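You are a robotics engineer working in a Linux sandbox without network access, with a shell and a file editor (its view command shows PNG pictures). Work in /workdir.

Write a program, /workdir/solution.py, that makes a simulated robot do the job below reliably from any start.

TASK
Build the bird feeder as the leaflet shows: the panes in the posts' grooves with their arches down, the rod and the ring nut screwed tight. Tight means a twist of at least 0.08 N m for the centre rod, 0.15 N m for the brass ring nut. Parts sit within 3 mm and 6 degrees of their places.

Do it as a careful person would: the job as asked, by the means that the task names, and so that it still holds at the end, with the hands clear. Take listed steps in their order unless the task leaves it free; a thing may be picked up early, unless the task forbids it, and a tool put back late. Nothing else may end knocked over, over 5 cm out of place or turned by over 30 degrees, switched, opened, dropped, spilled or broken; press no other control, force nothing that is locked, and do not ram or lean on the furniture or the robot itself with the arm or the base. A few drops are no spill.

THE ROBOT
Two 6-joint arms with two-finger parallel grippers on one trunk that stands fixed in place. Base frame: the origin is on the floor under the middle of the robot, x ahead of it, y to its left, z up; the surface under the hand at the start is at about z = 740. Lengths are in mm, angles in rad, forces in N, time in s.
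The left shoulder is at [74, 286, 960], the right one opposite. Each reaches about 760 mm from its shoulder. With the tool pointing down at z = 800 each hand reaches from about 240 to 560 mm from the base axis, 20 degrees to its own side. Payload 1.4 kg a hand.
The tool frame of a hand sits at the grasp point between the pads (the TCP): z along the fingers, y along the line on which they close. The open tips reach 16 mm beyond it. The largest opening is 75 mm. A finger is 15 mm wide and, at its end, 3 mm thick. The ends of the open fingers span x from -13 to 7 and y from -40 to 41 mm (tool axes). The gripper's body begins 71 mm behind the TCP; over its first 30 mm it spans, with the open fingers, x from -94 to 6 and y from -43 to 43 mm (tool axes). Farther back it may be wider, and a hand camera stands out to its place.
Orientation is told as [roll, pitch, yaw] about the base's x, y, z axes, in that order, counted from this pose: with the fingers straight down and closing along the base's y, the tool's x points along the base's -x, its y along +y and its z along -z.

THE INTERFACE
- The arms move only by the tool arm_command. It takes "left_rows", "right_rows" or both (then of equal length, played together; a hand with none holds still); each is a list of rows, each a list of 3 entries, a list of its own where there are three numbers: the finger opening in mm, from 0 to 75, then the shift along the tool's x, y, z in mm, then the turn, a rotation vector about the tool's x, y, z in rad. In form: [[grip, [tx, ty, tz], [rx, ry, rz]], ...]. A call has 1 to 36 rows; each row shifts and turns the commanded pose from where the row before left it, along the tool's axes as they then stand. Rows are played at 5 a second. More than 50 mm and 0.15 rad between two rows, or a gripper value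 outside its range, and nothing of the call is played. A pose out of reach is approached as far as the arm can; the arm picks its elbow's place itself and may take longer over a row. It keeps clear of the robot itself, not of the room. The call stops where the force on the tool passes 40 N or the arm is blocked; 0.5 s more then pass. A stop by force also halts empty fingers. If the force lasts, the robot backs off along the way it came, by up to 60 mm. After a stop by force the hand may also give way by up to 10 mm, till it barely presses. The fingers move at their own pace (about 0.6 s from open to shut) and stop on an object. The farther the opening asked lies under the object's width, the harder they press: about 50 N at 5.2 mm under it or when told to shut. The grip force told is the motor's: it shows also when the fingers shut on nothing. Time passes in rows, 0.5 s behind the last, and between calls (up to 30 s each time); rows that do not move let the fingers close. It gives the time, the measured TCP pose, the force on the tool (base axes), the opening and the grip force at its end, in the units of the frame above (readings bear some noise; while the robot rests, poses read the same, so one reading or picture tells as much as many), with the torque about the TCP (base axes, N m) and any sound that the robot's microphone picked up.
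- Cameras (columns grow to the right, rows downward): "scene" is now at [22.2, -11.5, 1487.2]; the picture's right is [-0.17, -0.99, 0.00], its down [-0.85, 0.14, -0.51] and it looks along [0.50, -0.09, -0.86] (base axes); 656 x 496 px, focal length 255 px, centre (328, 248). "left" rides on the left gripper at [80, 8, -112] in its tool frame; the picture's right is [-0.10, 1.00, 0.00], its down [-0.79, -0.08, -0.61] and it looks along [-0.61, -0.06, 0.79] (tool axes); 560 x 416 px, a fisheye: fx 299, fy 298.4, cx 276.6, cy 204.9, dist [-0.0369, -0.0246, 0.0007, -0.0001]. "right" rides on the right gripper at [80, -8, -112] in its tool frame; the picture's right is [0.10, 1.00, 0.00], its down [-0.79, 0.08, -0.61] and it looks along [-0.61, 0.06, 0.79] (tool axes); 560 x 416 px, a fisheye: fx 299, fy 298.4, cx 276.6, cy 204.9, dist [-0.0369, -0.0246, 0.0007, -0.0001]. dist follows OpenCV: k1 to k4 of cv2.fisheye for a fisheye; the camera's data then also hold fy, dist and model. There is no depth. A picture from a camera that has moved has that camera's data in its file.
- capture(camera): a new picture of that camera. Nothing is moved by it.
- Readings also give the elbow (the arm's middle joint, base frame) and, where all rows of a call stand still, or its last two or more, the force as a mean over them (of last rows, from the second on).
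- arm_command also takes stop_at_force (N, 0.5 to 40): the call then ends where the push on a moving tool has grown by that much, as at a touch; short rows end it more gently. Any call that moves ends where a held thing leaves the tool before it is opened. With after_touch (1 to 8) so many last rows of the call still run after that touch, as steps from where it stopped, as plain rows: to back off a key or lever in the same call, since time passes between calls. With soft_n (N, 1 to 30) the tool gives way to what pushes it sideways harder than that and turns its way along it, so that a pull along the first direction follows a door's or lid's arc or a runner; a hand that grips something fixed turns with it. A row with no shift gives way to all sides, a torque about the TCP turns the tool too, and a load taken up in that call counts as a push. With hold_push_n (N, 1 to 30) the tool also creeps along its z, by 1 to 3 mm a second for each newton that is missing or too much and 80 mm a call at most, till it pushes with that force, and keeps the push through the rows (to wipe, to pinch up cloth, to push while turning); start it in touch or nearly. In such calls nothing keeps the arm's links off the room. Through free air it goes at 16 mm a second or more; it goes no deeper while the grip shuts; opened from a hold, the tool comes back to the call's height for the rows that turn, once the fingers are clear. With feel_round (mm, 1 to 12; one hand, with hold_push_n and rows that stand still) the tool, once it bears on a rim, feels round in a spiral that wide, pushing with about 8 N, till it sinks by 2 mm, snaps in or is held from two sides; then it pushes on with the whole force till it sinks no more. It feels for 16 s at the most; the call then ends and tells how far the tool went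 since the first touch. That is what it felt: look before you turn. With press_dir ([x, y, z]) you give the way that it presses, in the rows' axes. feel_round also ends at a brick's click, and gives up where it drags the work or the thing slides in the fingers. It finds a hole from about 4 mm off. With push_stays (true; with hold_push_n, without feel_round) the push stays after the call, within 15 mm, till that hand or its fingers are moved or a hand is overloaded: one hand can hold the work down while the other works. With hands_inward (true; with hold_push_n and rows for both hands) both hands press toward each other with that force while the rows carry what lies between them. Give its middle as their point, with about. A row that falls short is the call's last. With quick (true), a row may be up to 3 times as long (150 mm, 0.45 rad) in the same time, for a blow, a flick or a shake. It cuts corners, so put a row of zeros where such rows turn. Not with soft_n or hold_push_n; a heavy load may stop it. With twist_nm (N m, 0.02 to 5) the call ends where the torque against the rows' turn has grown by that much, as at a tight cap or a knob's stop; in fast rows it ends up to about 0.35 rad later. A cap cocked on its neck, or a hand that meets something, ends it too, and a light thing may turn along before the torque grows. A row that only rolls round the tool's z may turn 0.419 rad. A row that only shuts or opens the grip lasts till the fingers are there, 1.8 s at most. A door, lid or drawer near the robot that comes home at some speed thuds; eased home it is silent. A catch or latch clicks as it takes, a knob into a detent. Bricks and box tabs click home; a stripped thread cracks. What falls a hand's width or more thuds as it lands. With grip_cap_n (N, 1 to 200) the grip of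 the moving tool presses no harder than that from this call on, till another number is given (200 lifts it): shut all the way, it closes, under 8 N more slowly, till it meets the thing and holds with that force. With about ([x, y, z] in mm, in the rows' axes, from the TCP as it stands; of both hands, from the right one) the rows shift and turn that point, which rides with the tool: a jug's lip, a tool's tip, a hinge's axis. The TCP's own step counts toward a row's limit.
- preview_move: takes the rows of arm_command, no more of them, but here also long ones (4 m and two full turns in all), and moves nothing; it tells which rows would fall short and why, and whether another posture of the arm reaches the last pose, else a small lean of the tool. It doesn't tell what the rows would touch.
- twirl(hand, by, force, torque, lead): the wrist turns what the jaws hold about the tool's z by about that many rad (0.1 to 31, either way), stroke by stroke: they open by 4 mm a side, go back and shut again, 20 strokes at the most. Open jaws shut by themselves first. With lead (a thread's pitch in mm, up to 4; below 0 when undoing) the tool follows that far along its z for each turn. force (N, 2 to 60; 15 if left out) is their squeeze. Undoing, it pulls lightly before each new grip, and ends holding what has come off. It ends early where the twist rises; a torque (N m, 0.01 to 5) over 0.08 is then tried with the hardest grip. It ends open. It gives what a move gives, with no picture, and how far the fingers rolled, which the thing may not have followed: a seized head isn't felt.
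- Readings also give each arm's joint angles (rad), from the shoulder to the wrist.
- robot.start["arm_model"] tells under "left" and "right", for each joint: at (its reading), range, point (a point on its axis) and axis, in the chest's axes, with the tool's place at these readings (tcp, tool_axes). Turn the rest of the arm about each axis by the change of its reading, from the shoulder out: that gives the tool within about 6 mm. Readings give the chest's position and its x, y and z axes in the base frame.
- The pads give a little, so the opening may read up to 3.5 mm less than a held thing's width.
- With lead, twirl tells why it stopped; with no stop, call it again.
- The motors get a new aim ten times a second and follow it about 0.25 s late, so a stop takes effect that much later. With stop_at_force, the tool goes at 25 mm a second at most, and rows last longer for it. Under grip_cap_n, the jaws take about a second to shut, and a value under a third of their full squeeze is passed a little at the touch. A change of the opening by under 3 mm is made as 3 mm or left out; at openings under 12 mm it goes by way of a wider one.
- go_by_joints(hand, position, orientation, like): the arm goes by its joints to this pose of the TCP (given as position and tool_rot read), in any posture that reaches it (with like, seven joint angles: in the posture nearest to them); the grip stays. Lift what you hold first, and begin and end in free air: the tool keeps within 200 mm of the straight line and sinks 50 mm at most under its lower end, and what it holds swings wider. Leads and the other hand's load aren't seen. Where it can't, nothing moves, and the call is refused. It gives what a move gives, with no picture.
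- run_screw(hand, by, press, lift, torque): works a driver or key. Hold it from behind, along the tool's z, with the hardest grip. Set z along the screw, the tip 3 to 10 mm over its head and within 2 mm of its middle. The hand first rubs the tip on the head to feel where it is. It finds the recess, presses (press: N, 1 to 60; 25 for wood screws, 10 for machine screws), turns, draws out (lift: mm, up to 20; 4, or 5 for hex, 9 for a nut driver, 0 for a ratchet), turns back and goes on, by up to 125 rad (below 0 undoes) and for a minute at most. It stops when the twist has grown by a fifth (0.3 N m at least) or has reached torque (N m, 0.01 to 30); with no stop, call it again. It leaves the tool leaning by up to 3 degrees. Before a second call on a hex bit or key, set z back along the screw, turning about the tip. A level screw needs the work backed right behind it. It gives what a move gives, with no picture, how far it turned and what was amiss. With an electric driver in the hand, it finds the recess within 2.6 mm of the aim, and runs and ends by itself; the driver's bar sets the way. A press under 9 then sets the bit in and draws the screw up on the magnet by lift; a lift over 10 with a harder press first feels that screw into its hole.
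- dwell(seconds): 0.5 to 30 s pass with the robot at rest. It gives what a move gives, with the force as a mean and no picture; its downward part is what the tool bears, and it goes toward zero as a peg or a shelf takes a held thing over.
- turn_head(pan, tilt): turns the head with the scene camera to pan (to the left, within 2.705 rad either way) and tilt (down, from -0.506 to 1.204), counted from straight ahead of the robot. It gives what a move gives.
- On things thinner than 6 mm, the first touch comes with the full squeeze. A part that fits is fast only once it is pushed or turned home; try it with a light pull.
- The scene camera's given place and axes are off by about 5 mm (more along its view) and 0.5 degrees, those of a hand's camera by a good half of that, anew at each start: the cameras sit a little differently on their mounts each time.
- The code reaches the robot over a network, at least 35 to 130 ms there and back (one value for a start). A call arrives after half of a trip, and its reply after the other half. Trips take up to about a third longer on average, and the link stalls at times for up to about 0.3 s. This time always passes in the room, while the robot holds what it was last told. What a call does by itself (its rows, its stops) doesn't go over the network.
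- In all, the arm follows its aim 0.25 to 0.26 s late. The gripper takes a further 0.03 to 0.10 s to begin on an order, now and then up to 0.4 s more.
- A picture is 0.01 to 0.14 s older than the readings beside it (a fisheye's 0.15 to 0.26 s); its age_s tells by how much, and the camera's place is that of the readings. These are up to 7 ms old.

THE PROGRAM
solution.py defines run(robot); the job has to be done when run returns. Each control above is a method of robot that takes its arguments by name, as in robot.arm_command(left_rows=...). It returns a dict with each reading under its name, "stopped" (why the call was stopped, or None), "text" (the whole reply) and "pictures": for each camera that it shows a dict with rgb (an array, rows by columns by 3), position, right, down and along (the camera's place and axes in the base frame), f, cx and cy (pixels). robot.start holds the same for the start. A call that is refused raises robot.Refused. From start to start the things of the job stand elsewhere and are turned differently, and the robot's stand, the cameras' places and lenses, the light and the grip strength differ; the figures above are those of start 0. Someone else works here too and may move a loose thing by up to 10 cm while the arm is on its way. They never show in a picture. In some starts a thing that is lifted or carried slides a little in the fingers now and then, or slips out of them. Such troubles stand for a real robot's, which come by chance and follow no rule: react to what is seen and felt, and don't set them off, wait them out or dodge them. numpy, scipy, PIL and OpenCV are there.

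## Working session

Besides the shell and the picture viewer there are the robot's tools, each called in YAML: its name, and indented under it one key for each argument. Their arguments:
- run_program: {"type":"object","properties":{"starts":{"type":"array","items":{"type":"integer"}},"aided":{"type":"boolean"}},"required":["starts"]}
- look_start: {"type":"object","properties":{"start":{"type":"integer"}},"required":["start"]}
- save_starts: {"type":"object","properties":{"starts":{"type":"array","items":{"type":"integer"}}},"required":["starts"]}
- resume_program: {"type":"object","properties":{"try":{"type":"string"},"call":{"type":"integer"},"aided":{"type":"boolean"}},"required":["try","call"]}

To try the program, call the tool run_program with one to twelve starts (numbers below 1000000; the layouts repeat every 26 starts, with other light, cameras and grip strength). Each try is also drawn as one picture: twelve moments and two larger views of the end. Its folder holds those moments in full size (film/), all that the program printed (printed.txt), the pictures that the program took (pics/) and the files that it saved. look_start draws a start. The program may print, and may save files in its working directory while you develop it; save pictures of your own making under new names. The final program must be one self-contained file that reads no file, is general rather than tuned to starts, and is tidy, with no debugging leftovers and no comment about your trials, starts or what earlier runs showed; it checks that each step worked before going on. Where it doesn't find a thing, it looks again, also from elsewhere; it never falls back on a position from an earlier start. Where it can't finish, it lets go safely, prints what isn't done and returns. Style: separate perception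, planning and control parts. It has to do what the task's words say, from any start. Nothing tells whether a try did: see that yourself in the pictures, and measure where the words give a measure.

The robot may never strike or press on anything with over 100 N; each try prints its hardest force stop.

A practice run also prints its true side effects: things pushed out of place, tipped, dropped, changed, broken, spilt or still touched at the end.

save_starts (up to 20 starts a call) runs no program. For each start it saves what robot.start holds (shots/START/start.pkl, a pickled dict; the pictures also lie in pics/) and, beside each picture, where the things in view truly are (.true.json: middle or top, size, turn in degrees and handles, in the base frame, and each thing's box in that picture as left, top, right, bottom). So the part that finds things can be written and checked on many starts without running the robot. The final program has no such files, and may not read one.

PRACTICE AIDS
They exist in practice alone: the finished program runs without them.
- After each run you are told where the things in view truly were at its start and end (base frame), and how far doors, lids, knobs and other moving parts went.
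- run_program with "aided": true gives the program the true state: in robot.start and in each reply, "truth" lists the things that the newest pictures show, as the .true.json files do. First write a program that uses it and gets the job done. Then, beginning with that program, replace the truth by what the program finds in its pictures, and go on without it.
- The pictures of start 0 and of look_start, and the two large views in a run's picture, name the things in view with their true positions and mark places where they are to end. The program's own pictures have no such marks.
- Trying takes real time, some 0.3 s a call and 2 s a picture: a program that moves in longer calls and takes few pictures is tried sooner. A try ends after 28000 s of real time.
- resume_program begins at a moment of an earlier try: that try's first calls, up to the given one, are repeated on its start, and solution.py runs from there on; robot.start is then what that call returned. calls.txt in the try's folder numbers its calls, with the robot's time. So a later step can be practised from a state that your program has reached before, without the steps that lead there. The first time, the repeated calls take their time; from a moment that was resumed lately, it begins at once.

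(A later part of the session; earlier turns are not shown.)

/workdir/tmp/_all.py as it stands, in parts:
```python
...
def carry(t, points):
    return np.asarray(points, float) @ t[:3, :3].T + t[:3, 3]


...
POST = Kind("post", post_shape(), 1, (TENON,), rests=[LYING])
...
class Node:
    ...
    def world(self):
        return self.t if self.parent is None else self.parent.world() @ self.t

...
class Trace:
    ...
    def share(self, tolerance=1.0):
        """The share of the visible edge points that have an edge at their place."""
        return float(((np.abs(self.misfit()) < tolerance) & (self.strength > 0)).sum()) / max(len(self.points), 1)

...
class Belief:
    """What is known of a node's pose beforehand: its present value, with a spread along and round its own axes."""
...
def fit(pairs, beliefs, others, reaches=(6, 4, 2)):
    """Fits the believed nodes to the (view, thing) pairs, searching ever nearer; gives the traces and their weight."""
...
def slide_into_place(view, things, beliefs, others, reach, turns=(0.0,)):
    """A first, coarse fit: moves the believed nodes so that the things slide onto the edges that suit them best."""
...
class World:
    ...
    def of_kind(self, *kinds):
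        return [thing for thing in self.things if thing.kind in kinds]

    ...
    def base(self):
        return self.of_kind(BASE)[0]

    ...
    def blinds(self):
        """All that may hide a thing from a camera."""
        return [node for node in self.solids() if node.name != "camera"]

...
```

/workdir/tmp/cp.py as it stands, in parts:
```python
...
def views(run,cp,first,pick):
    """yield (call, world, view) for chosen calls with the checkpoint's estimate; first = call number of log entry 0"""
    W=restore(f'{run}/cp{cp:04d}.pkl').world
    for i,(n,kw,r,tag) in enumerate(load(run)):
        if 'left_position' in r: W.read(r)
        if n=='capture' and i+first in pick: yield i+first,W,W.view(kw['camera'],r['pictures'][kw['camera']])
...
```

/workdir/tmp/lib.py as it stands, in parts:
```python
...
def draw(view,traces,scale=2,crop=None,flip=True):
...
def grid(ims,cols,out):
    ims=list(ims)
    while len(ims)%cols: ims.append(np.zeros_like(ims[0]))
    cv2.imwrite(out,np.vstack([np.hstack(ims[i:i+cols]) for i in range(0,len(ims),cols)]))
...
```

```bash
cd /workdir; grep  "cycle" runs/017_start0/dev.txt | cut -c1-150 
```

```text
 446  890.6  cycle 0 0 [ 0.76 -0.49  2.52] [-3. -2.  1.] px 
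 448  892.7  cycle 0 1 [0.2  0.31 2.02] [2. 1. 5.] px [0.78 1.14]
 449  894.9  cycle 0 2 [ 0.35 -0.86  1.29] [-3.  2.  4.] px 
 451  897.0  cycle 0 3 [ 0.77 -0.47  1.71] [-4.  2.  3.] px [0.34 0.56]
 452  899.2  cycle 0 4 [0.67 0.04 1.57] [-0.  2.  6.] px 
 454  901.2  cycle 0 5 [1.32 0.02 1.05] [-2.  1.  3.] px [0.76 0.76]
 455  903.4  cycle 0 6 [ 1.29 -0.6   1.36] [-2. -1.  3.] px 
 457  904.5  cycle down 3 [ 1.49 -1.01  1.96] [-2. -0.  3.] px [0.93 1.19]
 459  905.8  cycle down 6 [ 2.03 -1.07  1.59] [-3. -1.  3.] px [0.88 0.94]
 461  907.0  cycle down 9 [ 1.61 -1.15  2.07] [-2. -1.  3.] px [0.83 1.03]
 462  909.2  cycle 1 0 [ 0.52 -0.22  2.14] [0. 1. 4.] px 
 464  911.3  cycle 1 1 [ 0.51 -0.72  0.47] [-3.  3.  5.] px [1.48 1.03]
 465  913.5  cycle 1 2 [ 0.19 -0.09 -0.68] [-1.  2.  6.] px 
 467  915.5  cycle 1 3 [ 0.52  0.28 -0.32] [0. 1. 6.] px [0.91 1.28]
 468  917.8  cycle 1 4 [ 0.85 -0.21  0.46] [-1. -1.  5.] px 
 470  919.8  cycle 1 5 [0.01 0.92 0.68] [2. 2. 4.] px [1.4  0.97]
 471  922.0  cycle 1 6 [0.37 0.11 0.97] [-3.  0.  2.] px 
 473  923.1  cycle down 3 [-0.72  0.06  1.19] [-3.  2.  3.] px [1.47 1.32]
 475  924.3  cycle down 6 [-0.28 -0.24  1.25] [-3.  1.  3.] px [1.29 1.31]
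 477  925.5  cycle down 9 [-0.99  0.06  1.93] [-2.  3.  2.] px [1.2  0.88]
 478  927.9  cycle 2 0 [ 1.55 -0.86  0.75] [-5. -5.  6.] px 
 480  930.2  cycle 2 1 [ 0.46 -0.02  1.35] [-6. -2.  2.] px [1.25 1.16]
 481  932.6  cycle 2 2 [-1.    0.38 -0.65] [-3.  1.  7.] px 
 483  934.9  cycle 2 3 [ 0.67 -0.15  0.2 ] [-3. -3.  4.] px [1.04 0.94]
 484  937.3  cycle 2 4 [-0.44  0.77 -0.19] [-1. -0.  3.] px 
 486  939.6  cycle 2 5 [-0.35 -0.73  0.4 ] [-6.  2.  1.] px [1.03 1.3 ]
 487  942.0  cycle 2 6 [-0.21 -0.49 -0.54] [-5.  1.  3.] px 
 489  943.0  cycle down 3 [-0.75 -0.27 -0.82] [-4.  2.  4.] px [1.18 1.61]
 491  944.3  cycle down 6 [-0.21 -0.64 -0.85] [-5.  1.  4.] px [1.4  1.07]
 493  945.5  cycle down 9 [-0.31 -0.55 -0.71] [-5.  1.  4.] px [1.29 1.32]
 493  945.5  cycle [  1.  -1.  57. -56.   0.   0.]
```

```bash
cd /workdir; python3 - <<'E'
import cv2,numpy as np
ims=[]
for n in (485,489,495,501,508,517):
    im=cv2.imread(f'/workdir/runs/015_start0/dv/{n:04d}.jpg')[::-1,::-1][250:,200:740].copy()
    cv2.putText(im,str(n),(5,20),0,.7,(255,255,255),2); ims.append(im)
cv2.imwrite('tmp/o.png',np.vstack([np.hstack(ims[:3]),np.hstack(ims[3:])]))
E
```

```text
(no output)
```

View /workdir/tmp/o.png

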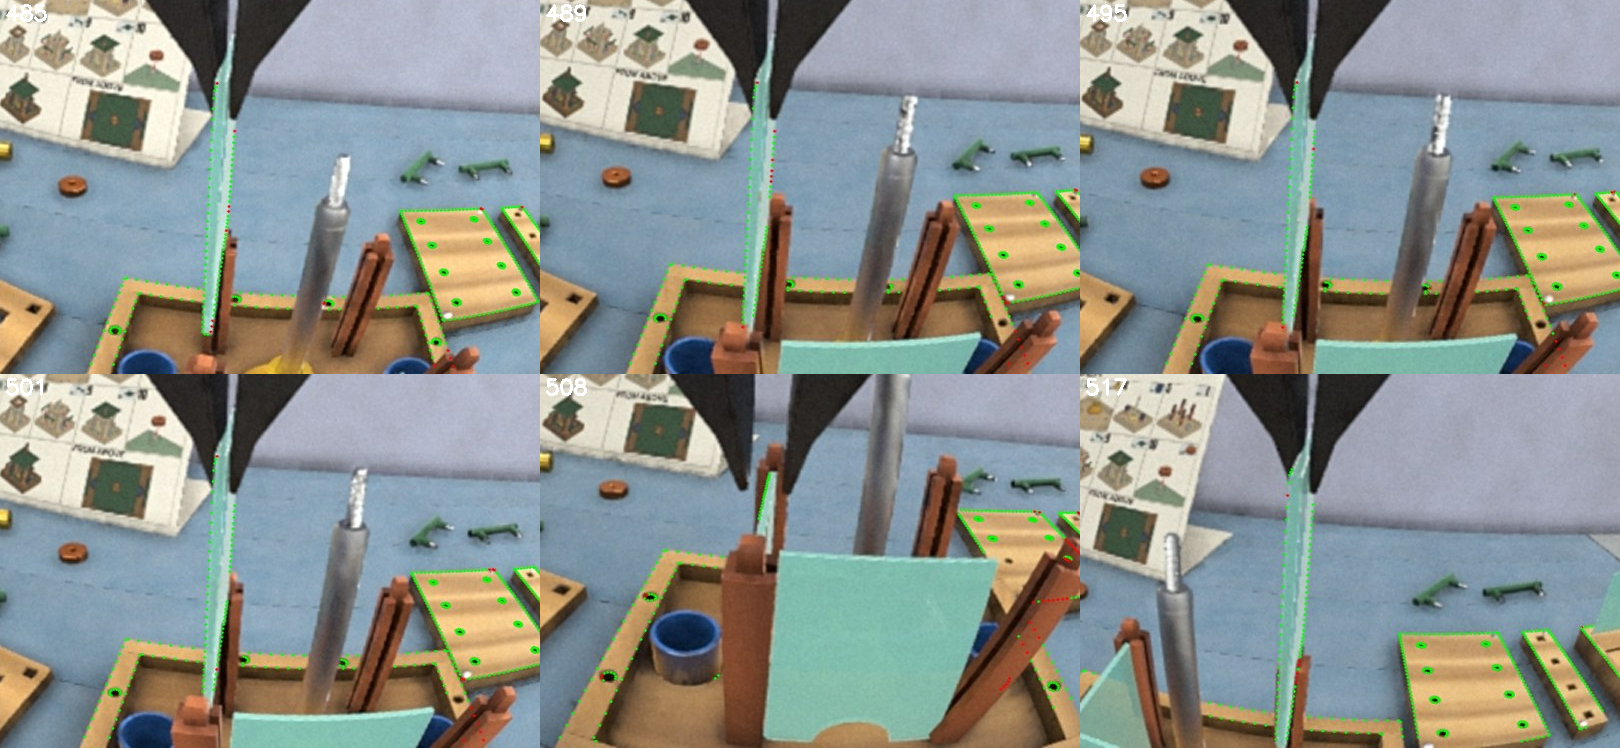

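```bash
cd /workdir/tmp; cat > z2.py <<'E'
from cp import *
ims=[]
for n,W,v in views('015_start0',455,433,(443,449,455,457,462,465,471,475,481)):
    b0=Belief(W.base,(3,3,3,.01,.01,.01)); fit([(v,W.base)],[b0],W.blinds())
    s=''; trs=[]
    for p in W.of_kind(POST):
        b=Belief(p,(.7,.7,.3,.1,.1,.02)); slide_into_place(v,[p],[b],W.blinds(),10); tr,_=fit([(v,p)],[b],W.blinds()); trs+=tr
        s+=f' | {carry(p.world(),(0,0,0))[:2].round()} n{len(tr[0].points)} {tr[0].share():.2f} top{(carry(p.world(),(0,0,100))-carry(W.base.world()@b.mean,(0,0,100)))[:2].round(1)}'
    print(n,s); ims.append(draw(v,trs,1))
    for p in W.of_kind(POST): p.t=p.seat
    W.base.t=b0.mean
grid(ims,3,'o.png')
E
python3 z2.py
```

```text
443  | [370.  -9.] n25 0.72 top[ 0.3 -1.1] | [279.  -9.] n26 0.85 top[ 0.8 -0.6] | [280.  80.] n99 0.62 top[0.2 4.5] | [370.  81.] n144 0.87 top[ 0.1 -0.6]
449  | [370. -12.] n25 0.80 top[ 0.3 -0.1] | [279. -11.] n28 0.71 top[-0.1 -0.2] | [280.  79.] n85 0.53 top[7.  3.4] | [370.  79.] n153 0.82 top[-0.5  0.3]
455  | [371. -12.] n121 0.94 top[0.7 0.6] | [280. -11.] n91 0.40 top[0.4 2.1] | [282.  79.] n39 0.79 top[ 0.2 -5.4] | [372.  78.] n155 0.83 top[-0.   0.9]
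457  | [370. -11.] n0 0.00 top[0. 0.] | [280. -11.] n0 0.00 top[0. 0.] | [281.  79.] n0 0.00 top[0. 0.] | [371.  79.] n0 0.00 top[0. 0.]
462  | [370. -11.] n0 0.00 top[0. 0.] | [280. -11.] n0 0.00 top[0. 0.] | [281.  79.] n0 0.00 top[0. 0.] | [371.  79.] n0 0.00 top[0. 0.]
465  | [370. -13.] n121 0.94 top[-0.3  1.1] | [280. -12.] n106 0.26 top[1.8 7.9] | [282.  78.] n0 0.00 top[0. 0.] | [372.  77.] n23 0.83 top[3.2 2.9]
471  | [370. -13.] n121 0.83 top[1.1 2. ] | [281. -13.] n103 0.23 top[-2.7 -9. ] | [281.  78.] n0 0.00 top[0. 0.] | [371.  77.] n0 0.00 top[0. 0.]
475  | [372. -15.] n0 0.00 top[0. 0.] | [282. -14.] n0 0.00 top[0. 0.] | [282.  75.] n108 0.78 top[-1.1  0.9] | [373.  76.] n106 0.80 top[-0.3  1.6]
481  | [372. -14.] n0 0.00 top[0. 0.] | [282. -14.] n0 0.00 top[0. 0.] | [283.  75.] n63 0.94 top[-1.1  0.5] | [373.  76.] n58 0.79 top[-0.   1.5]
```

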